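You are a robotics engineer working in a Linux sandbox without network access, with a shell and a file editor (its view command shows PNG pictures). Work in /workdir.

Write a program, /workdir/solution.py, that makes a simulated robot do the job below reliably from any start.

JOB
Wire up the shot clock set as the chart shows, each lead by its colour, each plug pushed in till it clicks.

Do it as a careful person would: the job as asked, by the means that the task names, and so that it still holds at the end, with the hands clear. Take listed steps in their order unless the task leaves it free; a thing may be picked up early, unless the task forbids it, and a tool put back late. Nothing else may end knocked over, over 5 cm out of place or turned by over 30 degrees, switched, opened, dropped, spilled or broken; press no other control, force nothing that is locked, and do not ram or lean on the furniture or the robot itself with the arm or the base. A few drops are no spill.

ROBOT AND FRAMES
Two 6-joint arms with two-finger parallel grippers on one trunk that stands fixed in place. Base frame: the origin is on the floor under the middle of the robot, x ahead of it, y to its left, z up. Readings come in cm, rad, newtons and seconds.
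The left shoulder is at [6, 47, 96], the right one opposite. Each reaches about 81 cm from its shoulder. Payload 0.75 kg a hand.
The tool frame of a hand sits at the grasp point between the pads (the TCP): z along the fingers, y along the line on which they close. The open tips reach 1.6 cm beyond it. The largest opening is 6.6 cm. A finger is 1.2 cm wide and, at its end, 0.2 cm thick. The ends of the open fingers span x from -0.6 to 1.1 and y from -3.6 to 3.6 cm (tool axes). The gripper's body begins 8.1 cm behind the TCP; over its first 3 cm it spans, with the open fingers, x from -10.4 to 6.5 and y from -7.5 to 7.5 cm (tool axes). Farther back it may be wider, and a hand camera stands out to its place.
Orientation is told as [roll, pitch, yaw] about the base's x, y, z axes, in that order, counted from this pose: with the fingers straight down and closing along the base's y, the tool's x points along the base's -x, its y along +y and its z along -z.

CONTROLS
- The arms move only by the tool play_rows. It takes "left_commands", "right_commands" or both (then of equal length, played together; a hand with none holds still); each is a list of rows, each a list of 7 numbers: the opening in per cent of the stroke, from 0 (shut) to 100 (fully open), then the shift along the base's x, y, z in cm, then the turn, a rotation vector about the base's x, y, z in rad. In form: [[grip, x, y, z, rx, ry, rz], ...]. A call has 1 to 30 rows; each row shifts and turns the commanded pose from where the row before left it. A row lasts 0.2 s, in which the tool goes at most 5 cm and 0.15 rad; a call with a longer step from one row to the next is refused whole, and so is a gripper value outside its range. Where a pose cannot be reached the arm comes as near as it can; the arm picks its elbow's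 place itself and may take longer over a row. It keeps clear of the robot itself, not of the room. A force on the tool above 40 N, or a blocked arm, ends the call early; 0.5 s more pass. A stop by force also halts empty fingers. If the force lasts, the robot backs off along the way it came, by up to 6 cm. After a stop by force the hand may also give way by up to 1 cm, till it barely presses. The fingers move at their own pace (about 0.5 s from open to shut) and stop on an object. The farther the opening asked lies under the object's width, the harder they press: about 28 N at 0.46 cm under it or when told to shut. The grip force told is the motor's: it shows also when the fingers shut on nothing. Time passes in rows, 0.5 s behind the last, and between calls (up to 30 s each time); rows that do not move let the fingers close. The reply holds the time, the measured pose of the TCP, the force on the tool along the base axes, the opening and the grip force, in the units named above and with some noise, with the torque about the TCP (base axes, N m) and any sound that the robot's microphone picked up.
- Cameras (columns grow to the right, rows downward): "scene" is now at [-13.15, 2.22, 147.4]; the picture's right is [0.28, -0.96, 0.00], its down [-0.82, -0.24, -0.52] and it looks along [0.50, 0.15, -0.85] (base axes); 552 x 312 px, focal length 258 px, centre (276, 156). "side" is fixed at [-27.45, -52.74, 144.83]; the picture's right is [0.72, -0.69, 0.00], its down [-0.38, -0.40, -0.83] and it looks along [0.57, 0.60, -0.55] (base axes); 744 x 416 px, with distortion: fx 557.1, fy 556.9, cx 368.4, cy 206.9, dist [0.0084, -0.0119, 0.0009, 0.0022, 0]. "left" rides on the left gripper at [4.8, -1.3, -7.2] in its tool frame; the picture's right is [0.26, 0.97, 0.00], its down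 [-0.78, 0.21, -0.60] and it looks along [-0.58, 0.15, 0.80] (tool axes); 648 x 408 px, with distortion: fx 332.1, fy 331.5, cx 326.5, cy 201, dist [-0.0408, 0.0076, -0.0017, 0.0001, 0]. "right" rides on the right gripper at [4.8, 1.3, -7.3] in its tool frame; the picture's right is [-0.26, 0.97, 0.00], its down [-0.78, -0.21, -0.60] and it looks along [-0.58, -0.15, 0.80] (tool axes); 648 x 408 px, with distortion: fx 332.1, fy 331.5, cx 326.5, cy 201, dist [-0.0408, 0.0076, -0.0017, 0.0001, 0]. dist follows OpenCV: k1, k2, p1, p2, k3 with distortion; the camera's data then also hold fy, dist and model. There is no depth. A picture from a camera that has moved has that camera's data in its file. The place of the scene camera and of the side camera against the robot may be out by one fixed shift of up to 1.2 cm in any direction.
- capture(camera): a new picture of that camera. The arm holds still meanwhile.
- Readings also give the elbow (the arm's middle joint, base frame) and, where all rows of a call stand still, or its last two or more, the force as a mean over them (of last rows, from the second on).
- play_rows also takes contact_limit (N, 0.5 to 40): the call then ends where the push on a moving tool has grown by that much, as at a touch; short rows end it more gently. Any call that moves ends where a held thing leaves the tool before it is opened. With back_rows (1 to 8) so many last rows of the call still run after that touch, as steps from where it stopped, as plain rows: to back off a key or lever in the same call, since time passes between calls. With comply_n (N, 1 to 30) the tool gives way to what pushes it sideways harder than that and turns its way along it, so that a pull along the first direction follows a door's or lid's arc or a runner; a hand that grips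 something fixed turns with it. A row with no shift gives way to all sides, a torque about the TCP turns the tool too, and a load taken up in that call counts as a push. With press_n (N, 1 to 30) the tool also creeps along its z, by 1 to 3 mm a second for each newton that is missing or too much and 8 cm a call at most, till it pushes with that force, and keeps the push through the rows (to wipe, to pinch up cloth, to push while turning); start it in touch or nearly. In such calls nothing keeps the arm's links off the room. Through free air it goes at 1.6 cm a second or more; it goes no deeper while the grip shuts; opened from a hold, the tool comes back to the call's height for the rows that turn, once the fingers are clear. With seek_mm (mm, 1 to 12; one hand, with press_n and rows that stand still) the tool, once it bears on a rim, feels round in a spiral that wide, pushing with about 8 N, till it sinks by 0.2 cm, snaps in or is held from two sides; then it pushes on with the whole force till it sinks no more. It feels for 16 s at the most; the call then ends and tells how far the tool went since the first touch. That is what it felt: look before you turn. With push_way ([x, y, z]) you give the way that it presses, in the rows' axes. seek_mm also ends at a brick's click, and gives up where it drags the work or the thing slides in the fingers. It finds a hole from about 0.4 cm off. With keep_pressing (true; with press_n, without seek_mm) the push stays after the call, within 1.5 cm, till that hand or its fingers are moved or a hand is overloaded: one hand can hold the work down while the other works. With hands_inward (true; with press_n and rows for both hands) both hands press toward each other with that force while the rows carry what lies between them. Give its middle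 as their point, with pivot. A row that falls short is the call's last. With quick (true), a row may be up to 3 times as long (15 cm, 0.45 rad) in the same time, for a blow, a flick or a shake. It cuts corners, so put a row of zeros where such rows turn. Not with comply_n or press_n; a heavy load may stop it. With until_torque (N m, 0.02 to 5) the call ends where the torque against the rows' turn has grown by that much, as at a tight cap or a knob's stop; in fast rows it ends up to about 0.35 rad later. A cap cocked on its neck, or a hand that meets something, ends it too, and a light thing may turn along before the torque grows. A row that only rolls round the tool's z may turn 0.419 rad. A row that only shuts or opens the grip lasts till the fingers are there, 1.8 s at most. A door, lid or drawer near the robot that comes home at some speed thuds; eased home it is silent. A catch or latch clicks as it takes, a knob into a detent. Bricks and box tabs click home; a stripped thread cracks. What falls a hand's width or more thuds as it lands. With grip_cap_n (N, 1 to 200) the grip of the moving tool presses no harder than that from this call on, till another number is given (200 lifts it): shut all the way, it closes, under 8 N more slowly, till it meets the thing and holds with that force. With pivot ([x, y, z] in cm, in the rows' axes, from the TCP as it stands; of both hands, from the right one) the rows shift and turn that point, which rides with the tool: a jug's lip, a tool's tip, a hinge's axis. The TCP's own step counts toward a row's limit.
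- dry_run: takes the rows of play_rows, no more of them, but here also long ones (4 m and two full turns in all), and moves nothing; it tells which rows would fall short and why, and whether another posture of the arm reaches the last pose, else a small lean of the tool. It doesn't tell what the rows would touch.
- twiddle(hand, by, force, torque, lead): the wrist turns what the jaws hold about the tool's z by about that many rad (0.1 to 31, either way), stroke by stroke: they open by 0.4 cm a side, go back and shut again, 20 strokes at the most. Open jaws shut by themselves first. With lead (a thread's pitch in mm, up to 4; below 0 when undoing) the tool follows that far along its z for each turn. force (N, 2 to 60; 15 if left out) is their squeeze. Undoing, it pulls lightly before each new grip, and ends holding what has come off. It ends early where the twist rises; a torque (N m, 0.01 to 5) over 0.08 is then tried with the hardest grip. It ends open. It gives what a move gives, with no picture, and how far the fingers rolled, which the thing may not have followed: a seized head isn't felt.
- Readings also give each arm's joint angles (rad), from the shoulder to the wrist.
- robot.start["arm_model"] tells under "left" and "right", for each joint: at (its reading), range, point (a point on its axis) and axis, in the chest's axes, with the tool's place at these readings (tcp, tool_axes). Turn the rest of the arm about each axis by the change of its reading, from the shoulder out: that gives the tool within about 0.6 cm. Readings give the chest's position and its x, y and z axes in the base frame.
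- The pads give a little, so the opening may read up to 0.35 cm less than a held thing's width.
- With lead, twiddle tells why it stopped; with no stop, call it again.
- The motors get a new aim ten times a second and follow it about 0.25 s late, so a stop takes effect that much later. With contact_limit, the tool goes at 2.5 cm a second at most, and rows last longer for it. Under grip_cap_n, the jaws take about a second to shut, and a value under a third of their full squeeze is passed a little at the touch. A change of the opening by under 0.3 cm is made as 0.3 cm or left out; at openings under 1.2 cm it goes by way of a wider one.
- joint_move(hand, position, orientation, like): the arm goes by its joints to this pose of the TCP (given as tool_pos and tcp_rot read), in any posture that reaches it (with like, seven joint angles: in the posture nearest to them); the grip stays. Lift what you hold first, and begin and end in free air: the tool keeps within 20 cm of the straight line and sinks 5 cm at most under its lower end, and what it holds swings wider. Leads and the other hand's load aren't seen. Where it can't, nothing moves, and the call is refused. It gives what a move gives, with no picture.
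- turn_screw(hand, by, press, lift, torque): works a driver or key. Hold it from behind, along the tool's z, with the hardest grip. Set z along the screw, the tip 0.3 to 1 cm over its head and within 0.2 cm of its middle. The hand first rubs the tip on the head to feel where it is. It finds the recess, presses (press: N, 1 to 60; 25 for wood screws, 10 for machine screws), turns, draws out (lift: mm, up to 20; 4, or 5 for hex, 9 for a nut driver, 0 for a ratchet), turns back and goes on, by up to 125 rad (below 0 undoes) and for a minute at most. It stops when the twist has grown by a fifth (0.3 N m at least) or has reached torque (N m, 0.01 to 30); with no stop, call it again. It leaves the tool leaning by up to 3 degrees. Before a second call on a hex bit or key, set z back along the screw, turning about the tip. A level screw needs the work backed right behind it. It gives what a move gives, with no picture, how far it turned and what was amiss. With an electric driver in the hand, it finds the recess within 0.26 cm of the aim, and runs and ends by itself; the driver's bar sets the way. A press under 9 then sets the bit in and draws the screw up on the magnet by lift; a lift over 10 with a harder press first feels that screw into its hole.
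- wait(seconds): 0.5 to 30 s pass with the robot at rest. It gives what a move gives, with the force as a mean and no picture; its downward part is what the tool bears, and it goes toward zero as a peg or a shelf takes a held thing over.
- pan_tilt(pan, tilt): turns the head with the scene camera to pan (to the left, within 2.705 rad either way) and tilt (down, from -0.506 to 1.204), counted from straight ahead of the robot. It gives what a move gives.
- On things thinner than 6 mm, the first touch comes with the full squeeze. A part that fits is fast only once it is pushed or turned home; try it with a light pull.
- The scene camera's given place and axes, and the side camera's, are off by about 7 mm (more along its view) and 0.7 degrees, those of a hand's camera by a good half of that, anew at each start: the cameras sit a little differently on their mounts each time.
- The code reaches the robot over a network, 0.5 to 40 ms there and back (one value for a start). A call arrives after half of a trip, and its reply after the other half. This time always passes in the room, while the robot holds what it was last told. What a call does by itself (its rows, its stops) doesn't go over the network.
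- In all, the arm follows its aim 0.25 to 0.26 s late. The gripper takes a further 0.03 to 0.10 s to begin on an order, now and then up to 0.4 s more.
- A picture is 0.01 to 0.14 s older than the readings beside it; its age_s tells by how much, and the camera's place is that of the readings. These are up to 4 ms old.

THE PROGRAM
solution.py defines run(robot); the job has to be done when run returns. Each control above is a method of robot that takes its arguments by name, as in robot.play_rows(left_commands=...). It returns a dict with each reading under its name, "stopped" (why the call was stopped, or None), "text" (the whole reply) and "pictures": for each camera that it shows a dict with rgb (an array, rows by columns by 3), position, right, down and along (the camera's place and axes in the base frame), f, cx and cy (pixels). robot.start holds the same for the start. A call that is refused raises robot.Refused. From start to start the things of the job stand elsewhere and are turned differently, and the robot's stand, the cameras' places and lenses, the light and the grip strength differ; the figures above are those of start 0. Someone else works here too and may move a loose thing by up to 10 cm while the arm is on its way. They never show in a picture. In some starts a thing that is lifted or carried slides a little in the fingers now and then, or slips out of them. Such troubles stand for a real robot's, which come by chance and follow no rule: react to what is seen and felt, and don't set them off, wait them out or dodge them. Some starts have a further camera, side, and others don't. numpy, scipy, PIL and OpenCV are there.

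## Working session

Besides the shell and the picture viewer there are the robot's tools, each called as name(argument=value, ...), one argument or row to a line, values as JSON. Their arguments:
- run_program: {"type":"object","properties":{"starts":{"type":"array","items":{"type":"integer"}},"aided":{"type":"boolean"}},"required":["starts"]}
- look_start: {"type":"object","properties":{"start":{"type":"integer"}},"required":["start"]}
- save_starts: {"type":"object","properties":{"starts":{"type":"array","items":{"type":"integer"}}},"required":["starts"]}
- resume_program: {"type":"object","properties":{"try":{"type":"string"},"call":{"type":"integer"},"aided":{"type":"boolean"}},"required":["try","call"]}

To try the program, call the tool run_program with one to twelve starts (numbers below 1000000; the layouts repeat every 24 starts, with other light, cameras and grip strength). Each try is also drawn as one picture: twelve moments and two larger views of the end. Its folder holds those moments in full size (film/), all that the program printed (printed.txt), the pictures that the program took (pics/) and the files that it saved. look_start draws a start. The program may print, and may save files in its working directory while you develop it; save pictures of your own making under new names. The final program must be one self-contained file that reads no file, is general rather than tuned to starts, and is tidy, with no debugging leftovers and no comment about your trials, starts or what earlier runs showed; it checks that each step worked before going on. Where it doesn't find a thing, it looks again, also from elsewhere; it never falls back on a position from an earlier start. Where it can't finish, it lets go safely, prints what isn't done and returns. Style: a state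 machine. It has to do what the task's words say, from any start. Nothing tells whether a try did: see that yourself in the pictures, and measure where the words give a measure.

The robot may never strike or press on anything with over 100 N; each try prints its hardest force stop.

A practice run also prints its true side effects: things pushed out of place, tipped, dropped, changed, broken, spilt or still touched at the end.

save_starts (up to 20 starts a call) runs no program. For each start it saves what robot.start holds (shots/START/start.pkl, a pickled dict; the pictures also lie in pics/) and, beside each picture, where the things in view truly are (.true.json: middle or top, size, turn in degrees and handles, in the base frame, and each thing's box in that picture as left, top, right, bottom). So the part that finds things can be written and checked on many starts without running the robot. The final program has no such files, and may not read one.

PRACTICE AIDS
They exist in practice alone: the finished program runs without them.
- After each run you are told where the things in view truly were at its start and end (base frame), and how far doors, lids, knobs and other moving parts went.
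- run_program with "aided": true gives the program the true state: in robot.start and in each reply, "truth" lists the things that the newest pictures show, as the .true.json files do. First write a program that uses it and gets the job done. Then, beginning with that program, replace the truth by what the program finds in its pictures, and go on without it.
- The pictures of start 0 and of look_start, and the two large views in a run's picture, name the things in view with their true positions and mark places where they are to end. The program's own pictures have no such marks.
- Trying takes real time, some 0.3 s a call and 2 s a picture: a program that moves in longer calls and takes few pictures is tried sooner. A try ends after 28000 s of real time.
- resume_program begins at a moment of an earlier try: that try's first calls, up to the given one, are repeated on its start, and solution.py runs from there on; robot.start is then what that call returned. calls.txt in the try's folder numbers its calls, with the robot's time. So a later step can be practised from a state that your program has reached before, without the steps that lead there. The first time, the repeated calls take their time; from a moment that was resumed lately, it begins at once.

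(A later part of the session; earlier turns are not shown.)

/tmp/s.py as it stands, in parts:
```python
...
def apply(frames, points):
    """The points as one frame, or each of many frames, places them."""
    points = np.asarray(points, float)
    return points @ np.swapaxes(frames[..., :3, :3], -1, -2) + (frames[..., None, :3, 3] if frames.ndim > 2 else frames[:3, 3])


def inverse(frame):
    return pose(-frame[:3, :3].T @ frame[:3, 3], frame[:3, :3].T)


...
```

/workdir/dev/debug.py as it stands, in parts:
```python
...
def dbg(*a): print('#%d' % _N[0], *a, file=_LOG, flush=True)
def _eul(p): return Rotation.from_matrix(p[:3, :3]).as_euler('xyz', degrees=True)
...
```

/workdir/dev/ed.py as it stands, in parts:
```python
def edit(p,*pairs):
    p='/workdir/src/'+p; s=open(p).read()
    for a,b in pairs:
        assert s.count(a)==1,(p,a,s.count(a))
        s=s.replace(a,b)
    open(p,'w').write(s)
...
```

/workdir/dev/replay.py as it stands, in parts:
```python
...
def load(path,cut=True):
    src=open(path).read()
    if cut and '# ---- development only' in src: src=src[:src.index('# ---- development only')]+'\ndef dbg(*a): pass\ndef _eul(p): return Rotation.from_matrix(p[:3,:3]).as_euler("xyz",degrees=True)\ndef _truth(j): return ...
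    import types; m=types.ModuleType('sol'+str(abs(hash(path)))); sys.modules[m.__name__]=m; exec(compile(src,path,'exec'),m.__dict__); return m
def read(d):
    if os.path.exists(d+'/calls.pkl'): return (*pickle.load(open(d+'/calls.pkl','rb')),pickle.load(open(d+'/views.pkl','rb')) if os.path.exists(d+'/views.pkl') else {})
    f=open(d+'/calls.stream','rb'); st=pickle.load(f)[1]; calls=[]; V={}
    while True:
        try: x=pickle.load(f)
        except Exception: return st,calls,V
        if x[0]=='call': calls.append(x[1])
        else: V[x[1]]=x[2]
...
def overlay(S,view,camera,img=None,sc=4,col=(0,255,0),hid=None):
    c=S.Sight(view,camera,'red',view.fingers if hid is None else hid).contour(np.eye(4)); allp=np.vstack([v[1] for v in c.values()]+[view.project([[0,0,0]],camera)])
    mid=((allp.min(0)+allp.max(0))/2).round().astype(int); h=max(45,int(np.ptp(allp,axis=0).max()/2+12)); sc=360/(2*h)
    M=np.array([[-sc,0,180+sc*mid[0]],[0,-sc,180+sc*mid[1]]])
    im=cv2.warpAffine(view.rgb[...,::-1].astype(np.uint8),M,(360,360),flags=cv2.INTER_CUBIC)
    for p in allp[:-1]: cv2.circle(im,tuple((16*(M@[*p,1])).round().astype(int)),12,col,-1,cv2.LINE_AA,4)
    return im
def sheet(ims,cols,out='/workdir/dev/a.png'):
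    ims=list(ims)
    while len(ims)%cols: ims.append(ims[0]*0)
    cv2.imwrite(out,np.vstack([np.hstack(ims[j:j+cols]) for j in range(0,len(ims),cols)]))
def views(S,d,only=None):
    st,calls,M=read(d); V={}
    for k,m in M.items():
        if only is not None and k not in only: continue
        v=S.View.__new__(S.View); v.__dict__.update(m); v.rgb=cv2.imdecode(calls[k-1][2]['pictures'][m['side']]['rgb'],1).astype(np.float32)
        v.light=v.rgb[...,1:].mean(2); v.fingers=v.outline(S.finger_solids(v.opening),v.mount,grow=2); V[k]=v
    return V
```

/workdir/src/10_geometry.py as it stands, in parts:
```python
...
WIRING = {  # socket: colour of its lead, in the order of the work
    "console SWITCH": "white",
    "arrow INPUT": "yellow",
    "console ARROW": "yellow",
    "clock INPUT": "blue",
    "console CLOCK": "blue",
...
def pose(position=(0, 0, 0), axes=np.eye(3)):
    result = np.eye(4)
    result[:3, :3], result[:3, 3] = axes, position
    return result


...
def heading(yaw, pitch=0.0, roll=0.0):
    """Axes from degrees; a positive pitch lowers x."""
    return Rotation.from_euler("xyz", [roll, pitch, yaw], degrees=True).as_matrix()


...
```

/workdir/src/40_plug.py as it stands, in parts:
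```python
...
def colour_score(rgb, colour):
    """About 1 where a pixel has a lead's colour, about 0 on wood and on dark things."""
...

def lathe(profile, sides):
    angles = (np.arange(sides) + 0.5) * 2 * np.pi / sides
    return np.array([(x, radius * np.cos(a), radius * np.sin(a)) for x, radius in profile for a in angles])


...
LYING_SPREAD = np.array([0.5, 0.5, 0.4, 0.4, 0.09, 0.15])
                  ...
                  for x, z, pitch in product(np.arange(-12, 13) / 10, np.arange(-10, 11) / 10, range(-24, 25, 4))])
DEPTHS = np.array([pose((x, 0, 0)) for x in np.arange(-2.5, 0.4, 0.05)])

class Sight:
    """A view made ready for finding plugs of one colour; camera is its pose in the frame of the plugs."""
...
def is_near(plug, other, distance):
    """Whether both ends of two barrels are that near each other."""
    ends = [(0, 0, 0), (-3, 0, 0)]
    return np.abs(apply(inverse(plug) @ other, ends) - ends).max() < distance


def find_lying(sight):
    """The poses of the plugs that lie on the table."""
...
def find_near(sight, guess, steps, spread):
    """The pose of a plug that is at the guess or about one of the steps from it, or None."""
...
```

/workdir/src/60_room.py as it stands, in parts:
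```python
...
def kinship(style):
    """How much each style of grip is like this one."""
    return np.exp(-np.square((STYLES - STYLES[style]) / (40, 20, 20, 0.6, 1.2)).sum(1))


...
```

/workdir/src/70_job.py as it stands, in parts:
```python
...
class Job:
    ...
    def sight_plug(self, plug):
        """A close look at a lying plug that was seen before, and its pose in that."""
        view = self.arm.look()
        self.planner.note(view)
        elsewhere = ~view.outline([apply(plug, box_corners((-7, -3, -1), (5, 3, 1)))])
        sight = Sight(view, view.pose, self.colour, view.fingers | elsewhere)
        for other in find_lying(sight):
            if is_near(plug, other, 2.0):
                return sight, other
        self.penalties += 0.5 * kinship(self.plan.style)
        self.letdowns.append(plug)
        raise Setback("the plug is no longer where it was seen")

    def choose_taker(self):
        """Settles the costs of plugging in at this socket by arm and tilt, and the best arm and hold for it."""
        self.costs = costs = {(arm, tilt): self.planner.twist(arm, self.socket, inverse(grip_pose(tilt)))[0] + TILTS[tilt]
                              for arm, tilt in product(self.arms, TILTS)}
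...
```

```bash
cd /workdir && grep -E "SETBACK|closed|replan|  plug |STAGE|SEARCH|CARRY|DOCK|SEAT| hold |spot" runs/033_start144/log.txt | cut -c1-150 | sed -n 1,75p
```

```text
#25 SEARCH console SWITCH right
#31     replan 0.45 [30.0, 0.0, 0.0, -1.9, 3.0] True
#34     plug [35.09 -5.29 75.11] [ 1.86  0.81 87.21]
#39     closed 1.32
#41     hold [ 3.1   0.06 -0.1 ] [ 2.74 -0.42  0.11] 1.32
#41 CARRY console SWITCH right
#44     hold [ 3.24  0.05 -0.07] [ 1.71 -1.47  0.5 ] 1.32
#47 DOCK console SWITCH right
#51     hold [ 3.42  0.02 -0.1 ] [-0.58 -2.32  0.57] 1.32
#54     hold [ 3.54 -0.02 -0.12] [-1.   -2.88  0.35] 1.32
#56 SETBACK the plug has slid in the fingers
#58 STAGE console SWITCH right
#58       spot [ 38.81 -30.78  73.7 ] -20 4.92 0.23
#60     hold [ 3.37  0.02 -0.16] [ 1.38 -1.46  0.41] 1.32
#64 SETBACK the right arm did not finish its move: stopped in row 3 (right hand): the force on the tool passed its limit at 40 N (the readings are fro
#70 SEARCH console SWITCH right
#76     replan 1.69 [30.0, 12.0, 0.0, -1.1, 3.0] True
#79     plug [35.39 -5.72 75.08] [-21.74   0.78  74.74]
#84     closed 1.39
#86     hold [ 2.49  0.01 -0.16] [ 1.57 -3.01  0.55] 1.39
#86 CARRY console SWITCH right
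#86 STAGE console SWITCH right
#86       spot [38.81  2.22 73.7 ] 0 3.61 0.06
#88     hold [ 2.4   0.01 -0.13] [ 9.56 -2.74  0.44] 1.39
#94 SEARCH console SWITCH right
#100     replan 0.62 [30.0, 0.0, 0.0, -1.9, 3.0] True
#103     plug [38.46  2.91 74.11] [21.2  11.7  17.03]
#108     closed 1.42
#110     hold [ 3.5  0.  -0.1] [ 5.41 -2.79  0.4 ] 1.42
#110 CARRY console SWITCH right
#110 STAGE console SWITCH right
#110       spot [34.31  5.21 73.7 ] 20 2.67 0.0
#112     hold [ 3.51 -0.01 -0.05] [ 7.75 -3.35  0.34] 1.42
#118 SEARCH console SWITCH right
#124     replan 0.4 [30.0, 0.0, 0.0, -1.9, 3.0] True
#127     plug [33.69  5.53 73.97] [ 3.71  8.37 39.62]
#132     closed 1.32
#134     hold [ 3.05  0.04 -0.25] [ 0.71 -0.85  0.36] 1.32
#134 CARRY console SWITCH right
#136     hold [ 3.22 -0.04 -0.21] [ 4.02 -2.36 -0.12] 1.32
#136 STAGE console SWITCH right
#136       spot [38.8  6.7 73.7] 40 2.76 0.02
#138     hold [ 3.22 -0.02 -0.21] [ 3.82 -2.37  0.08] 1.32
#144 SEARCH arrow INPUT right
#147       spot [39.69  2.73 73.7 ] 0 3.33 0.0
#151     replan 6.99 [40.0, 0.0, -12.0, -1.1, 2.3] False
#154     plug [39.87 34.77 73.83] [12.14  1.37 57.42]
#159     closed 1.46
#161     hold [ 2.14  0.08 -0.72] [-0.25  7.71  1.12] 1.32
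#161 STAGE arrow INPUT left
#161       spot [39.69  2.73 73.7 ] 0 4.38 0.07
#163     hold [ 1.97  0.06 -0.71] [-0.01  8.83  1.18] 1.32
#169 SEARCH arrow INPUT left
#176     replan 2.01 [30.0, 12.0, 12.0, -1.9, 3.0] True
#179     plug [39.4   1.7  73.74] [ -2.84  10.87 -41.14]
#184     closed 1.32
#186     hold [ 3.18 -0.04  0.43] [ 6.   -3.18 -0.02] 1.32
#186 CARRY arrow INPUT right
#188     hold [ 3.39 -0.09  0.44] [ 0.09 -4.5   0.  ] 1.32
#191 DOCK arrow INPUT right
#195     hold [ 3.31 -0.07  0.45] [-0.48 -4.16  0.  ] 1.32
#198     hold [ 3.2  -0.06  0.45] [-2.05 -3.47 -0.07] 1.32
#204 SEAT arrow INPUT right
#212     hold [ 3.31 -0.14  0.63] [ 3.01 -6.26 -0.66] 1.32
#222 SEARCH console ARROW right
#229     replan 0.99 [30.0, 0.0, -12.0, -1.9, 3.0] True
#232     plug [40.32 20.78 73.86] [ 2.3   0.11 61.5 ]
#237     closed 1.32
#239     hold [ 2.96  0.13 -0.05] [-0.43 -0.19  1.5 ] 1.32
#239 CARRY console ARROW left
#241     hold [ 2.98  0.13 -0.02] [-0.77 -0.61  1.5 ] 1.32
#244 DOCK console ARROW left
#248     hold [3.03 0.11 0.  ] [-1.16 -1.13  1.19] 1.32
#251     hold [ 2.95  0.09 -0.04] [ 2.74 -0.25  1.15] 1.32
#257 SEAT console ARROW left
```

```bash
cd /workdir && cat src/10_geometry.py && cat src/50_arm.py
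```

```text
"""Wires up the shot clock set: seven plugs, each into the socket that the chart gives it.

The hand cameras do all fine work. The printed labels on the set calibrate both arms as they go,
and a model of the plug is fitted to the pictures, on the table and in the fingers.
Lengths are in cm, poses are 4 x 4 matrices, and angles are in rad unless they say degrees.
"""
from collections import Counter, deque
from contextlib import suppress
from dataclasses import dataclass
from enum import Enum, auto
from itertools import product

import cv2
import numpy as np
from scipy.linalg import block_diag
from scipy.optimize import least_squares
from scipy.spatial.transform import Rotation

# ---------------------------------------------------------------------------- the set and its chart
# The set's frame: x = 0 is the mouth of the sockets and x goes into them, y runs to the left from
# the middle of the devices' board, z is the height over the floor.

TABLE_Z = 73.0
BOARD_Z = 74.0
SOCKET_Z = 77.6
LABEL_X, LABEL_Z = 0.05, 75.795
SOCKETS = {  # name: (y, label, width of the label)
    "horn INPUT": (33.0, "INPUT", 3.89),
    "clock HORN": (21.5, "HORN", 3.93),
    "clock INPUT": (12.5, "INPUT", 3.89),
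    "console ARROW": (2.5, "ARROW", 3.89),
    "console DATA": (-3.5, "DATA", 3.72),
    "console CLOCK": (-9.5, "CLOCK", 3.915),
    "console SWITCH": (-15.5, "SWITCH", 3.88),
    "arrow INPUT": (-30.0, "INPUT", 3.89),
}
DEVICES = {  # name: (low corner, high corner)
    "horn": ((0, 27.5, BOARD_Z), (9, 38.5, 85.5)),
    "clock": ((0, 9, BOARD_Z), (9, 25, 87.5)),
    "console": ((0, -19, BOARD_Z), (9.5, 6, 81)),
    "arrow": ((0, -38, BOARD_Z), (9, -22, 85.5)),
}
BOARD = ((-1.2, -40, TABLE_Z), (10.8, 40, BOARD_Z))
CHART = ((13, -35, TABLE_Z), (35, 25, 108))
WIRING = {  # socket: colour of its lead, in the order of the work
    "console SWITCH": "white",
    "arrow INPUT": "yellow",
    "console ARROW": "yellow",
    "clock INPUT": "blue",
    "console CLOCK": "blue",
    "clock HORN": "red",
    "horn INPUT": "red",
}

# A plug's frame: x runs toward the tip, from the shoulder where the pin leaves the barrel.
# Each part is a list of (x, radius).
PIN = [(0.0, 0.3175), (2.85, 0.3175), (3.0, 0.18)]
BARREL = [(0.0, 0.757), (-2.75, 0.757), (-3.0, 0.54)]
BOOT = [(-3.0, 0.42), (-4.0, 0.29)]
CABLE = [(-4.0, 0.25), (-4.8, 0.25)]
PIN_LENGTH = PIN[-1][0]
PLUG_RADIUS = 0.7


def device_of(socket):
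    return socket.split()[0]


# ---------------------------------------------------------------------------- poses

def turn(vector):
    return cv2.Rodrigues(np.asarray(vector, float))[0]


def turn_vector(matrix):
    return Rotation.from_matrix(matrix).as_rotvec()


def pose(position=(0, 0, 0), axes=np.eye(3)):
    result = np.eye(4)
    result[:3, :3], result[:3, 3] = axes, position
    return result


def apply(frames, points):
    """The points as one frame, or each of many frames, places them."""
    points = np.asarray(points, float)
    return points @ np.swapaxes(frames[..., :3, :3], -1, -2) + (frames[..., None, :3, 3] if frames.ndim > 2 else frames[:3, 3])


def inverse(frame):
    return pose(-frame[:3, :3].T @ frame[:3, 3], frame[:3, :3].T)


def nudged(frame, step):
    """The frame shifted by step[:3] and turned about its own origin by step[3:]."""
    return pose(frame[:3, 3] + step[:3], turn(step[3:]) @ frame[:3, :3])


def shifted(frame, shift):
    return pose(frame[:3, 3] + shift, frame[:3, :3])


def difference(goal, frame):
    """The step for which nudged(frame, step) is the goal."""
    return np.r_[goal[:3, 3] - frame[:3, 3], turn_vector(goal[:3, :3] @ frame[:3, :3].T)]


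def heading(yaw, pitch=0.0, roll=0.0):
    """Axes from degrees; a positive pitch lowers x."""
    return Rotation.from_euler("xyz", [roll, pitch, yaw], degrees=True).as_matrix()


def yaw_of(frame):
    return float(np.degrees(np.arctan2(frame[1, 0], frame[0, 0])))


def unit(vectors):
    return vectors / (np.linalg.norm(vectors, axis=-1, keepdims=True) + 1e-12)


def cross_matrix(v):
    return np.array([[0, -v[2], v[1]], [v[2], 0, -v[0]], [-v[1], v[0], 0]])


def soften(errors, knee=2.0):
    """Residuals whose squares grow only slowly past the knee, so that outliers count for little."""
    return np.sign(errors) * knee * np.sqrt(np.log1p((errors / knee) ** 2))


FINGERS_DOWN = np.diag([-1.0, 1.0, -1.0])


def hand_axes(yaw, tilt):
    """The tool's axes for a camera that looks toward yaw, with the fingertips tilted that way."""
    return heading(yaw, -tilt) @ FINGERS_DOWN


# ---------------------------------------------------------------------------- the arms

class Setback(Exception):
    """A step did not work."""


class Hindrance(Setback):
    """Something held an arm back."""


class Chain:
    """The kinematics of an arm with a base turn, a shoulder, an elbow and a ball wrist. Takes many poses at once."""

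    def __init__(self, model, chest):
        self.moving = [i for i, axis in enumerate(model["axis"]) if np.any(axis)]
        self.given, self.limits, points, axes = (np.array(model[key])[self.moving] for key in ("at", "range", "point", "axis"))
        self.points, self.axes = points + chest, unit(axes)
        self.twists = np.array([pose(np.cross(point, axis), cross_matrix(axis)) for point, axis in zip(self.points, self.axes)])
        self.twists[:, 3] = 0
        self.tool = pose(np.add(model["tcp"], chest), Rotation.from_matrix(np.transpose(model["tool_axes"])).as_matrix())

    def links(self, joints):
        """How each link has moved from where the model gives it."""
        angles = (joints - self.given)[..., None, None]
        moves = np.eye(4) + np.sin(angles) * self.twists + (1 - np.cos(angles)) * (self.twists @ self.twists)
        for i in range(1, 6):
            moves[..., i, :, :] = moves[..., i - 1, :, :] @ moves[..., i, :, :]
        return moves

    def forward(self, joints):
        return self.links(joints)[..., 5, :, :] @ self.tool

    def jacobian(self, joints):
        """The tool's pose, and its step per rad of each joint."""
        links = self.links(joints)
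        tool = links[..., 5, :, :] @ self.tool
        axes = (links[..., :3, :3] @ self.axes[..., None])[..., 0]
        points = (links[..., :3, :3] @ self.points[..., None])[..., 0] + links[..., :3, 3]
        return tool, np.swapaxes(np.concatenate([np.cross(axes, tool[..., None, :3, 3] - points), axes], -1), -1, -2)

    def posture(self, goals):
        """The joints for a tool pose, with the elbow up and the wrist bent forward. Out of reach, the arm is straight."""
        shoulder, elbow, wrist = self.points[[1, 2, 4]]
        ahead = np.cross(self.axes[1], (0, 0, 1))
        upper, fore = (complex(limb @ ahead, limb[2]) for limb in (elbow - shoulder, wrist - elbow))
        span = (goals @ np.r_[apply(inverse(self.tool), wrist), 1])[..., :3] - shoulder
        level = span[..., 0] + 1j * span[..., 1]
        target = np.abs(level) + 1j * span[..., 2]
        bend = np.arccos(np.clip((np.abs(target) ** 2 - abs(upper) ** 2 - abs(fore) ** 2) / abs(2 * upper * fore), -1, 1))
        joints = np.zeros(span.shape[:-1] + (6,))
        joints[..., 0] = self.given[0] + self.axes[0, 2] * np.angle(level / complex(*ahead[:2]))
        joints[..., 1] = self.given[1] + np.angle(upper * (abs(upper) + abs(fore) * np.exp(-1j * bend)) / target)
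        joints[..., 2] = self.given[2] + bend - np.angle(upper / fore)
        straight, jacobian = self.jacobian(joints)
        roll, pitch = jacobian[..., 3:, 3], jacobian[..., 3:, 4]
        basis = np.stack([roll, pitch, np.cross(roll, pitch)], -2)
        rest = basis @ goals[..., :3, :3] @ np.swapaxes(basis @ straight[..., :3, :3], -1, -2)
        joints[..., 3] = np.arctan2(rest[..., 1, 0], -rest[..., 2, 0])
        joints[..., 4] = np.arccos(rest[..., 0, 0].clip(-1, 1))
        joints[..., 5] = np.arctan2(rest[..., 0, 1], rest[..., 0, 2])
        return joints

    def refine(self, joints, goal):
        """The joints close to the given ones that bring the tool exactly to the goal."""
        weights = np.repeat([1.0, 20.0], 3)
        for _ in range(4):
            tool, jacobian = self.jacobian(joints)
            jacobian, miss = jacobian * weights[:, None], difference(goal, tool) * weights
            joints = joints + np.linalg.solve(jacobian.T @ jacobian + 0.1 * np.eye(6), jacobian.T @ miss)
        return joints

    def sweep(self, start, end):
        """A path on which the wrist's joints turn evenly and the others keep the tool on a straight line if they can."""
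        places = self.forward(np.array([start, end]))[:, :3, 3]
        count = 2 + int(max(np.linalg.norm(places[1] - places[0]) / 2.5, np.abs(end - start).max() / 0.1))
        even, line = np.linspace(start, end, count), np.linspace(*places, count)
        path = even.copy()
        for _ in range(6):
            tools, jacobians = self.jacobian(path)
            misses = line - tools[:, :3, 3]
            path[:, :3] += (np.linalg.pinv(jacobians[:, :3, :3]) @ misses[..., None])[..., 0].clip(-0.2, 0.2)
        return path if np.abs(misses).max() < 0.05 and path[:, 2].min() > min(0.5, even[:, 2].min() - 0.05) else even


class Arm:
    """One arm. Its joints are as they are read; its poses are true ones, with the joints' offsets allowed for."""

    STROKE = 6.6
    FRICTION = np.radians([0.14, 0.6, 0.43, 0.2, 0.2, 0.2])  # how far each joint trails its aim
    STIFFNESS = np.array([5800, 26500, 26000, 7000, 18000, 6000])  # N cm per rad
    EASE = np.radians([20, 20, 25, 35, 16, 25])  # within this of its bounds, a joint counts as strained

    def __init__(self, robot, side, survey):
        self.robot, self.side, self.survey = robot, side, survey
        self.chain = Chain(robot.start["arm_model"][side], np.array(robot.start["chest position"]))
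        self.bounds = self.chain.limits + np.radians([7, -7])
        self.bounds[2], self.bounds[4, 0] = np.radians([25, 158]), np.radians(11)
        self.read(robot.start)
        self.aim = self.joints  # the joints of the commanded pose
        self.wanted = self.joints  # the joints that the last move was to reach
        self.lean = np.zeros(6)  # which way each joint went last, from -1 to 1
        self.bias = np.zeros(6)  # how far the aim must lead for a joint without friction
        self.grip = 100.0
        self.clicked = False
        self.nominal_mount = inverse(self.chain.forward(self.joints)) @ View(robot.start["pictures"][side]).pose
        self.mount = self.nominal_mount

    def read(self, reply):
        axes = Rotation.from_euler("xyz", reply[self.side + "_tcp_rot"]).as_matrix() @ FINGERS_DOWN
        told = np.array(reply[self.side + "_joint angles"])[self.chain.moving]
        self.joints = self.chain.refine(told, pose(reply[self.side + "_tool_pos"], axes))
        self.opening = reply[self.side + "_gripper_width"]

    @property
    def offsets(self):
        return self.survey.state[self.survey.JOINTS[self.side]]

    @property
    def tool(self):
        return self.place(self.joints)

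    def place(self, joints):
        return self.chain.forward(joints + self.offsets)

    def posture(self, tools):
        return self.chain.posture(tools) - self.offsets

    def strain(self, joints, grace=0.0):
        """0 for an easy posture, more near a limit or a straight elbow or wrist, infinite past the bounds and the grace."""
        room = np.minimum(joints - self.bounds[:, 0], self.bounds[:, 1] - joints)
        strains = np.square(ramp(room, self.EASE, 0)) + 2 * np.square(ramp(room, 0.07, -0.09))
        return np.where(room.min(-1) > -grace, strains.sum(-1), np.inf)

    def look(self):
        view = View(self.robot.capture(camera=self.side)["pictures"][self.side])
        self.joints = view.joints = self.chain.refine(self.joints, view.pose @ inverse(self.nominal_mount))
        view.pose = self.tool @ self.mount
        fingers = finger_solids(self.opening)
        view.fingers = view.outline(fingers, self.mount, grow=2)
        view.near_finger = view.outline([fingers[int(self.mount[1, 3] > 0)]], self.mount, grow=2)
        return view

    def play(self, steps):
        reply = self.robot.play_rows(**{self.side + "_commands": [[self.grip, *map(float, step)] for step in steps]})
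        self.read(reply)
        self.clicked |= any(sound in str(reply.get("heard")) for sound in ("snap", "click"))
        if reply["stopped"] or "out of reach" in reply["text"]:
            self.aim = self.wanted = self.joints
            raise Hindrance(f"the {self.side} arm did not finish its move: {reply['stopped'] or 'out of reach'}")

    def set_opening(self, opening):
        self.grip = float(np.clip(100 * opening / self.STROKE, 0, 100))
        self.play(np.zeros((2, 6)))

    def steer(self, aims, pace):
        """Takes the commanded pose through the poses of these joints, by at most pace in a row."""
        steps, poses = [], self.chain.forward(np.array([self.aim, *aims]))
        for here, there in zip(poses, poses[1:]):
            step = difference(there, here)
            count = int(np.ceil(max(np.linalg.norm(step[:3]) / pace, np.linalg.norm(step[3:]) / 0.14, 1e-6)))
            steps += [step / count] * count
        steps.append(np.zeros(6))
        for first in range(0, len(steps), 30):
            self.play(steps[first:first + 30])
        self.aim = aims[-1]

    def give(self, joints, force):
        """How far the joints' aims must lead for the tool to push with a force."""
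        return np.asarray(force, float) @ self.chain.jacobian(joints + self.offsets)[1][..., :3, :] / self.STIFFNESS

    def drive(self, path, pace, force=(0, 0, 0)):
        """Goes along a path of joints, with the aims leading for friction and for a push."""
        leans = np.tanh(np.diff(path, axis=0) / 0.001)
        aims = []
        for i, lean in enumerate(leans):
            reverses = bool(np.any(force)) and (i == 0 or np.abs(lean - leans[i - 1]).max() > 1.5)
            aims += [joints + self.FRICTION * lean for joints in path[i if reverses else i + 1:i + 2]]
        self.wanted, self.lean = path[-1], leans[-1]
        self.steer(aims + self.bias + self.give(np.array(aims), force), pace)

    def follow(self, path, pace=3.0, gain=0.4):
        """Goes along a path through free air, checks that it got there, and learns from what it missed."""
        self.drive(path, pace)
        miss = difference(self.place(self.wanted), self.tool)
        dbg('    follow', self.side, len(path), np.degrees(self.joints).round(), 'miss', miss[:3], np.degrees(self.wanted - self.joints))
        if np.linalg.norm(miss[:3]) > 2.2 or np.linalg.norm(miss[3:]) > 0.1:
            self.aim, self.wanted = self.joints + self.bias + self.FRICTION * self.lean, self.joints
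            raise Hindrance(f"the {self.side} arm fell short")
        self.bias += gain * np.clip(self.wanted - self.joints, -0.015, 0.015)

    def reach(self, tool):
        """The joints for a pose close by."""
        joints = self.posture(tool)
        if joints[2] < 0.3 or joints[4] < 0.07 or np.abs(joints - self.joints).max() > 1.5:
            raise Setback(f"the {self.side} arm cannot go on from its posture")
        return joints

    def glide(self, tool, pace=2.0):
        self.follow(self.chain.sweep(self.joints, self.reach(tool)), pace)

    def creep(self, tool, gain=0.7):
        """A short step that goes on from the last one and makes good what that one missed."""
        joints = self.reach(tool)
        lean = np.where(np.abs(joints - self.joints) > 0.002, np.sign(joints - self.joints), self.lean)
        lead = self.aim - self.wanted + gain * (self.wanted - self.joints).clip(-0.02, 0.02)
        lead += 0.6 * self.FRICTION * (lean - self.lean)
        self.wanted, self.lean = joints, lean
        self.steer([joints + lead], 0.6)
        dbg('    creep', self.side, difference(tool, self.tool)[:3], np.degrees(self.wanted - self.joints))

    def relax(self):
        """Stays where it is, without pushing."""
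        self.wanted, self.lean = self.joints, np.zeros(6)
        self.steer([self.joints + self.bias], 1.0)
```

```bash
cd /workdir && cp -r src old/src_v6 && cat dev/ed.py && cat dev/debug.py | head -80 && python3 - <<'E'
import sys; sys.path.insert(0,'dev')
from ed import edit
edit('src/40_plug.py',
('''def lathe(profile, sides):''','''def other_leads(view, colour):
    """Where a view shows coloured leads other than this one; they may hang in front of its plug."""
    scores = [colour_score(view.rgb, other) for other in set(WIRING.values()) - {colour, "white"}]
    return cv2.dilate((np.max(scores, 0) > 0.8).astype(np.uint8), np.ones((5, 5))) > 0


def lathe(profile, sides):'''),
('''DEPTHS = np.array(''','''STRAYS = np.array([pose((x - 2, y, 0), heading(yaw)) @ pose((2, 0, 0))
                   for x, y, yaw in product(np.arange(-8, 9) / 7, np.arange(-12, 13) / 10, range(-12, 13, 4))])
DEPTHS = np.array('''))
edit('src/70_job.py',
('''        for other in find_lying(sight):
            if is_near(plug, other, 2.0):
                return sight, other
        self.penalties += 0.5 * kinship(self.plan.style)
''','''        for other in find_lying(sight):
            if is_near(plug, other, 2.0):
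                return sight, other
        sight = Sight(view, view.pose, self.colour, view.fingers | other_leads(view, self.colour))
        other = find_near(sight, plug, STRAYS, LYING_SPREAD)
        dbg('    partly hidden', None if other is None else other[:3, 3])
        if other is not None:
            return sight, other
        self.penalties += 1.0 * kinship(self.plan.style)
'''))
E
grep -l "no longer where" runs/02[6-9]*/log.txt runs/03*/log.txt | while read f; do echo $f $(grep "SETBACK.*no longer" $f | cut -d' ' -f1 | tr '\n' ' '); done
```

```text
def edit(p,*pairs):
    p='/workdir/src/'+p; s=open(p).read()
    for a,b in pairs:
        assert s.count(a)==1,(p,a,s.count(a))
        s=s.replace(a,b)
    open(p,'w').write(s)
def swap(p,start,end,new):
    p='/workdir/src/'+p; s=open(p).read(); assert s.count(start)==1,(start,s.count(start)); a=s.index(start); b=s.index(end,a+1)
    open(p,'w').write(s[:a]+new+s[b:])


# ---- development only
import pickle as _pk, time as _tm, resource as _rs
np.set_printoptions(precision=2, suppress=True, linewidth=200)
_LOG = open('log.txt', 'w'); _OUT = open('calls.stream', 'wb')
_N = [0]; _TRUTH = []; _T0 = _tm.time()
def _truth(job):
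    dev = {'horn': 'game horn', 'clock': 'shot clock', 'console': 'game console', 'arrow': 'possession arrow'}[device_of(job.socket)]
    m = job.calibration.socket(job.socket)[:3, 3]
    return ' '.join('%s%s/%s' % (t['name'][:6], t['centre'], t.get('yaw') if 'plug' not in t['name'] else t.get('tilt')) for t in _TRUTH if dev[-5:] in t['name'] or (t['name'] == job.colour + ' plug' and np.linalg.norm(t['centre'] - m) < 7))
def dbg(*a): print('#%d' % _N[0], *a, file=_LOG, flush=True)
def _eul(p): return Rotation.from_matrix(p[:3, :3]).as_euler('xyz', degrees=True)
def _put(*a): _pk.dump(a, _OUT); _OUT.flush()
def _stream(path):
    f = open(path, 'rb')
    while True:
        try: yield _pk.load(f)
        except Exception: return
class _Spy:
    def __init__(s, r):
        s.r = r; s.start = r.start; s.Refused = r.Refused; s.upto = 0
        if 'RESUME' in globals():
            g = _stream('/workdir/runs/%s/calls.stream' % RESUME[0]); s.start = next(g)[1]; s.old = (x[1] for x in g if x[0] == 'call'); s.upto = RESUME[1]
        _put('start', s.start)
    def __getattr__(s, n):
        def f(**k):
            _N[0] += 1
            if _N[0] <= s.upto:
                c = next(s.old); assert c[0] == n, (_N[0], c[0], n); _put('call', c); e = dict(c[2])
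                if 'refused' in e: raise s.Refused(e['refused'])
                e['pictures'] = {c: {**p, 'rgb': cv2.imdecode(p['rgb'], 1)} for c, p in e['pictures'].items()}
                return e
            try: d = getattr(s.r, n)(**k)
            except s.Refused as x:
                _put('call', (n, k, {'refused': str(x)})); dbg('REFUSED', n, x); raise
            e = dict(d)
            if 'pictures' in e: e['pictures'] = {c: {**p, 'rgb': cv2.imencode('.png', np.ascontiguousarray(p['rgb']))[1]} for c, p in e['pictures'].items()}
            _put('call', (n, k, e))
            if d.get('truth'): _TRUTH[:] = d['truth']
            if d.get('heard'): dbg('HEARD', d['heard'])
            if d.get('stopped'): dbg('STOPPED', d['stopped'])
            if _N[0] % 100 == 0: dbg('MEM', _rs.getrusage(0).ru_maxrss // 1024, 'real', round(_tm.time() - _T0), 'cpu', round(_tm.process_time()), 'sim', d.get('time_s'))
            return d
        return f
_look = Arm.look
def _spy_look(a):
    v = _look(a)
    _put('view', _N[0], dict({n: x for n, x in v.__dict__.items() if n in ('pose', 'focal', 'centre', 'dist', 'size', 'joints')}, mount=a.mount, opening=a.opening, frame=a.survey.frame(), side=a.side))
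    return v
Arm.look = _spy_look
_run = run
def run(robot):
    try: _run(_Spy(robot))
    except Exception:
        import traceback; dbg(traceback.format_exc()); raise
    finally:
        dbg('END real', round(_tm.time() - _T0), 'cpu', round(_tm.process_time()), 'MEM', _rs.getrusage(0).ru_maxrss // 1024)
runs/026_start26/log.txt #31 #38 #45 #52 #622 #629 #636 #643
runs/026_start29/log.txt #31
runs/026_start30/log.txt #148
runs/028_start75/log.txt #374 #381 #388 #504
runs/028_start77/log.txt #31 #38
runs/028_start88/log.txt #890
runs/029_start112/log.txt #31
runs/033_start134/log.txt #514 #522 #551 #559
runs/033_start144/log.txt #499 #506 #513 #520 #527Traceback (most recent call last):
  File "<stdin>", line 3, in <module>
  File "/workdir/dev/ed.py", line 2, in edit
    p='/workdir/src/'+p; s=open(p).read()
                           ~~~~^^^
FileNotFoundError: [Errno 2] No such file or directory: '/workdir/src/src/40_plug.py'
```

```bash
cd /workdir && python3 - <<'E'
import sys; sys.path.insert(0,'dev')
from ed import edit
edit('40_plug.py',
('''def lathe(profile, sides):''','''def other_leads(view, colour):
    """Where a view shows coloured leads other than this one; they may hang in front of its plug."""
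    scores = [colour_score(view.rgb, other) for other in set(WIRING.values()) - {colour, "white"}]
    return cv2.dilate((np.max(scores, 0) > 0.8).astype(np.uint8), np.ones((5, 5))) > 0


def lathe(profile, sides):'''),
('''DEPTHS = np.array(''','''STRAYS = np.array([pose((x - 2, y, 0), heading(yaw)) @ pose((2, 0, 0))
                   for x, y, yaw in product(np.arange(-8, 9) / 7, np.arange(-12, 13) / 10, range(-12, 13, 4))])
DEPTHS = np.array('''))
edit('70_job.py',
('''        for other in find_lying(sight):
            if is_near(plug, other, 2.0):
                return sight, other
        self.penalties += 0.5 * kinship(self.plan.style)
''','''        for other in find_lying(sight):
            if is_near(plug, other, 2.0):
                return sight, other
        sight = Sight(view, view.pose, self.colour, view.fingers | other_leads(view, self.colour))
        other = find_near(sight, plug, STRAYS, LYING_SPREAD)
        dbg('    partly hidden', None if other is None else other[:3, 3])
        if other is not None:
            return sight, other
        self.penalties += kinship(self.plan.style)
'''))
E
cat dev/build.sh; cat > dev/t6.py <<'E'
import sys,re,glob; sys.path.insert(0,'dev')
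from replay import *
import os
open('/tmp/s.py','w').write(''.join(open(f).read() for f in sorted(glob.glob('src/*.py')))+'\n# ---- development only')
S=load('/tmp/s.py'); OUT=[]
S.dbg=lambda *a: OUT.append(a)
cases={'028_start75':[374,381,388,504],'028_start77':[31,38],'028_start88':[890],'029_start112':[31],'033_start134':[514,522,551,559],'033_start144':[499,506,513,520,527]}
ims=[]
for d,ks in cases.items():
    L=open(f'runs/{d}/log.txt').read().split('\n')
    for k in ks:
        i=[j for j,l in enumerate(L) if l.startswith(f'#{k} SETBACK')][0]
        col=S.WIRING[' '.join([l for l in L[:i] if ' GRASP ' in l][-1].split()[2:4])]
        ko=int([l for l in L[:i] if ' options ' in l][-1].split()[0][1:])
        V=views(S,'runs/'+d,{k,ko}); v=V[k]; o=V[ko]
        P=S.find_lying(S.Sight(o,o.pose,col,o.fingers))
        tool=v.pose@S.inverse(v.mount); tgt=S.apply(tool,(0,0,8))
        p=min(P,key=lambda p:np.linalg.norm(p[:3,3]-tgt))
        OUT.clear()
        hid=v.fingers|S.other_leads(v,col)
        q=S.find_near(S.Sight(v,v.pose,col,hid),p,S.STRAYS,S.LYING_SPREAD)
        print(d,k,col,p[:3,3],'like',OUT[0][1],'share',OUT[-1][-1],None if q is None else (S.apply(S.inverse(p),q[:3,3]),S._eul(S.inverse(p)@q)))
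        v.rgb[hid&~v.fingers]*=0.5
        ims.append(overlay(S,v,S.inverse(p if q is None else q)@v.pose,col=(0,0,255) if q is None else (0,255,0)))
sheet([cv2.resize(i,(270,270)) for i in ims],6)
E
python3 dev/t6.py
```

```text
#!/bin/sh
cd /workdir; cat src/[1-8]*.py "$@" > solution.py; python3 -m py_compile solution.pyTraceback (most recent call last):
  File "/workdir/dev/t6.py", line 15, in <module>
    V=views(S,'runs/'+d,{k,ko}); v=V[k]; o=V[ko]
  File "/workdir/dev/replay.py", line 38, in views
    st,calls,M=read(d); V={}
               ~~~~^^^
  File "/workdir/dev/replay.py", line 10, in read
    f=open(d+'/calls.stream','rb'); st=pickle.load(f)[1]; calls=[]; V={}
FileNotFoundError: [Errno 2] No such file or directory: 'runs/028_start75/calls.stream'
```

View /workdir/dev/a.png

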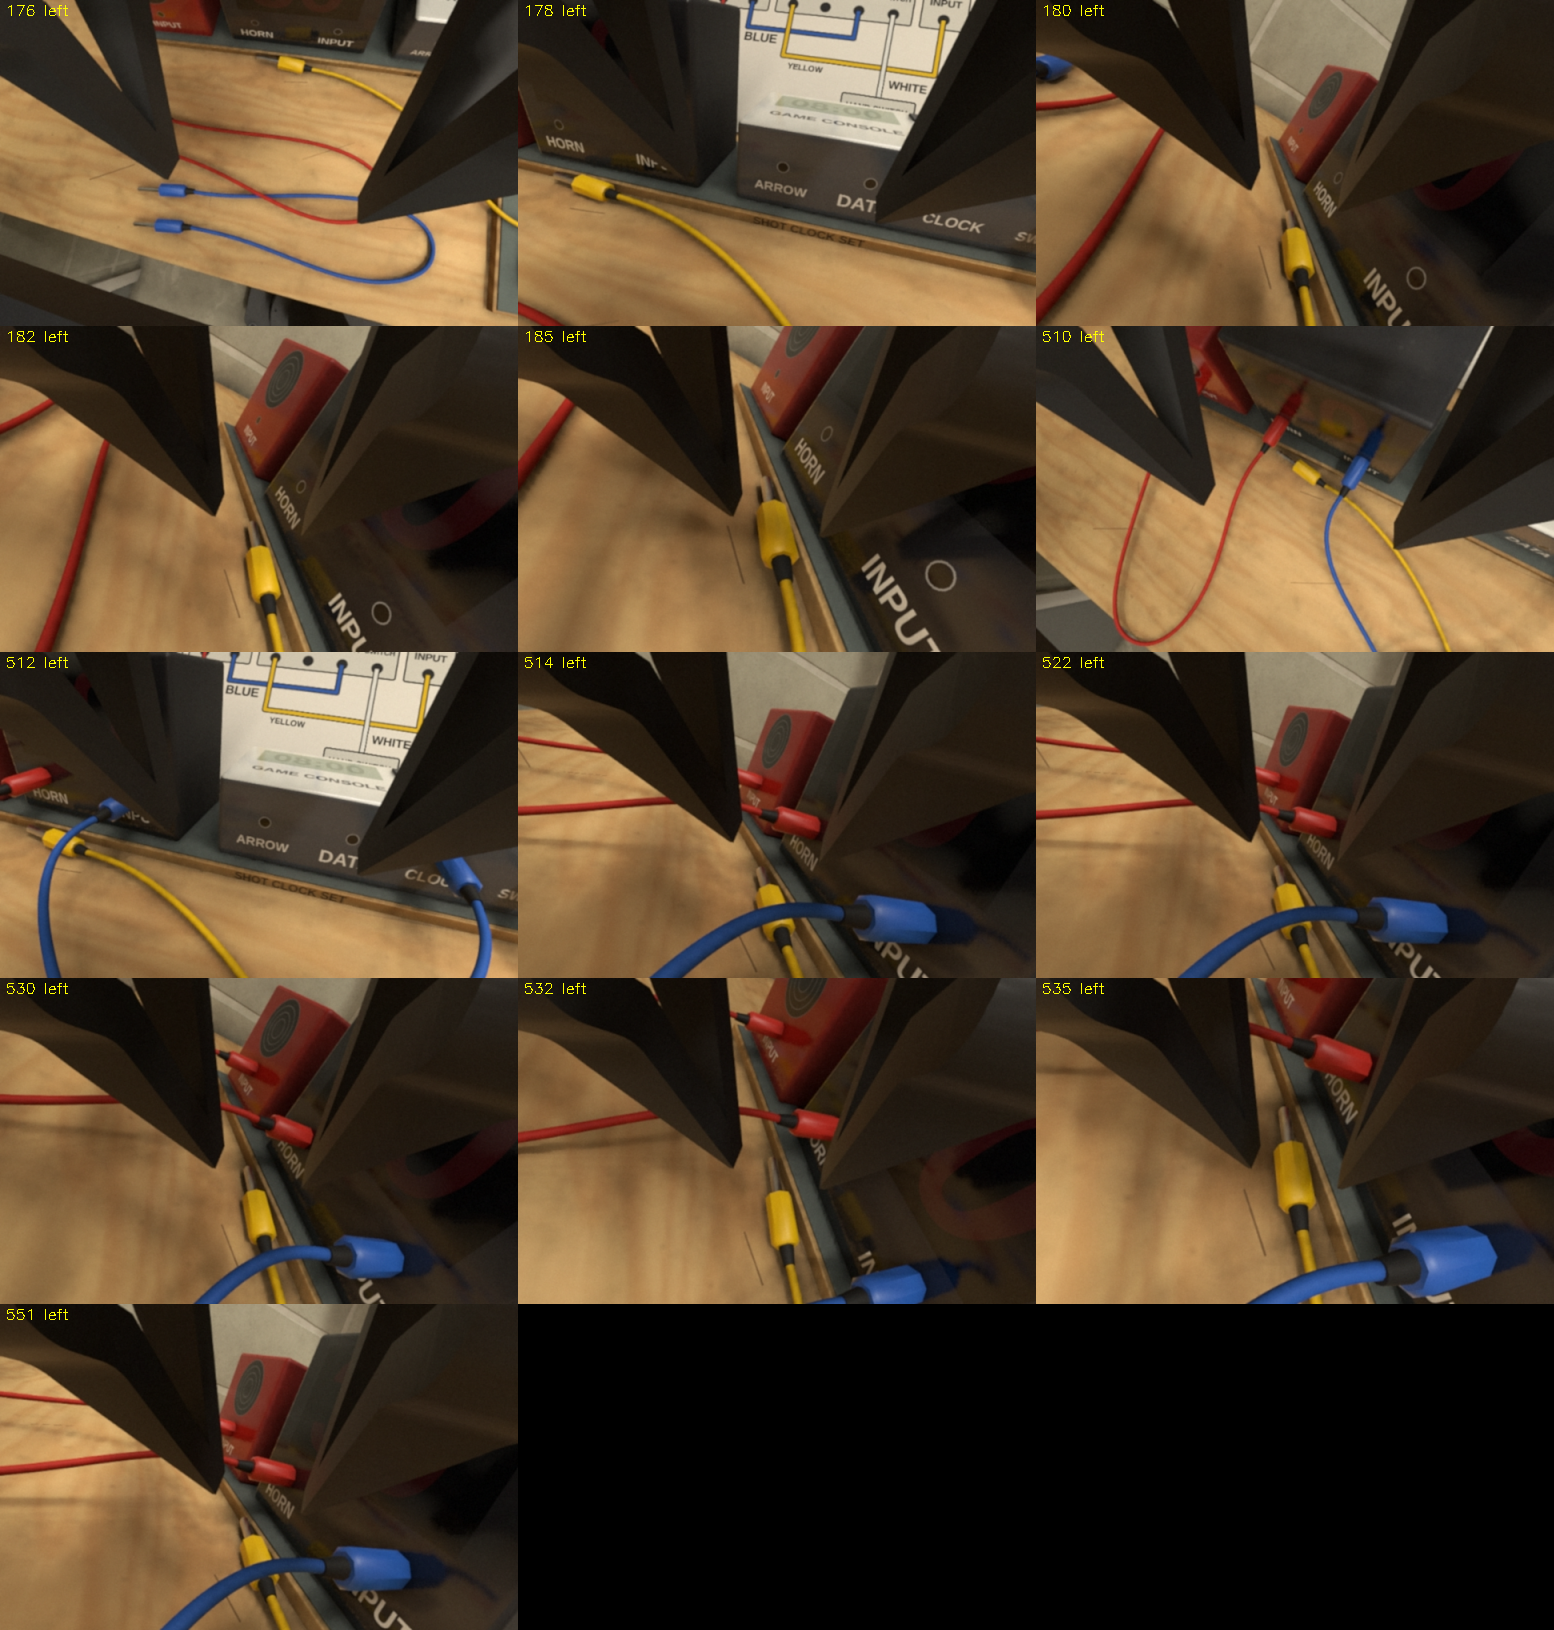

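```bash
cd /workdir && ls runs/*/calls.stream | tr '\n' ' '; df -h /workdir | tail -1; sed -i "s|^for d,ks in cases.items():|for d,ks in [c for c in cases.items() if os.path.exists('runs/'+c[0]+'/calls.stream')]:|" dev/t6.py && python3 dev/t6.py
```

```text
runs/028_start77/calls.stream runs/028_start85/calls.stream runs/028_start87/calls.stream runs/029_start100/calls.stream runs/029_start102/calls.stream runs/029_start96/calls.stream runs/031_start2/calls.stream runs/031_start26/calls.stream runs/032_start121/calls.stream runs/033_start133/calls.stream runs/033_start134/calls.stream runs/033_start135/calls.stream runs/033_start136/calls.stream runs/033_start137/calls.stream runs/033_start138/calls.stream runs/033_start139/calls.stream runs/033_start140/calls.stream runs/033_start141/calls.stream runs/033_start142/calls.stream runs/033_start143/calls.stream runs/033_start144/calls.stream /dev/vda        252G  4.1G   78G   6% /
028_start77 31 white [ 46.05 -10.21  75.07] like 1.53 share 0.99 (array([-0.39,  0.  ,  0.16]), array([-6.37,  0.35,  1.16]))
028_start77 38 white [ 46.14 -10.21  74.83] like 1.62 share 0.97 (array([-0.21,  0.12,  0.26]), array([ 0.97, -1.88,  1.74]))
033_start134 514 yellow [46.26 19.72 73.74] like 1.22 share 0.96 (array([-0.3 ,  0.25,  0.08]), array([-0.3 ,  1.72,  0.33]))
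033_start134 522 yellow [45.81 19.67 74.76] like 1.38 share 0.58 (array([-0.44,  0.65,  0.13]), array([-12.59,  -1.1 ,   7.31]))
033_start134 551 yellow [46.43 19.57 73.71] like 1.39 share 0.98 (array([-0.25,  0.14,  0.18]), array([ 7.49, -0.49,  1.13]))
033_start134 559 yellow [46.46 19.59 73.73] like 1.4 share 0.98 (array([-0.18,  0.15,  0.1 ]), array([4.92, 0.35, 1.15]))
033_start144 499 white [37.27  7.57 74.44] like 0.78 share 0.79 (array([-0.31, -0.05, -0.31]), array([10.38,  8.21, -0.53]))
033_start144 506 white [37.05  7.7  74.64] like 0.92 share 0.89 (array([-0.34, -0.34, -0.5 ]), array([-12.53,   7.82,  -2.  ]))
033_start144 513 white [37.1   7.68 74.47] like 0.79 share 0.84 (array([-0.49, -0.24, -0.24]), array([-13.61,   8.28,  -2.05]))
033_start144 520 white [37.32  7.59 73.62] like 1.0 share 0.94 (array([-0.32,  0.03,  0.41]), array([ 5.61, -0.26,  0.57]))
033_start144 527 white [37.02  7.72 74.68] like 0.78 share 0.64 (array([-0.09, -0.26,  0.13]), array([ 0.94, -2.81, -1.41]))
```

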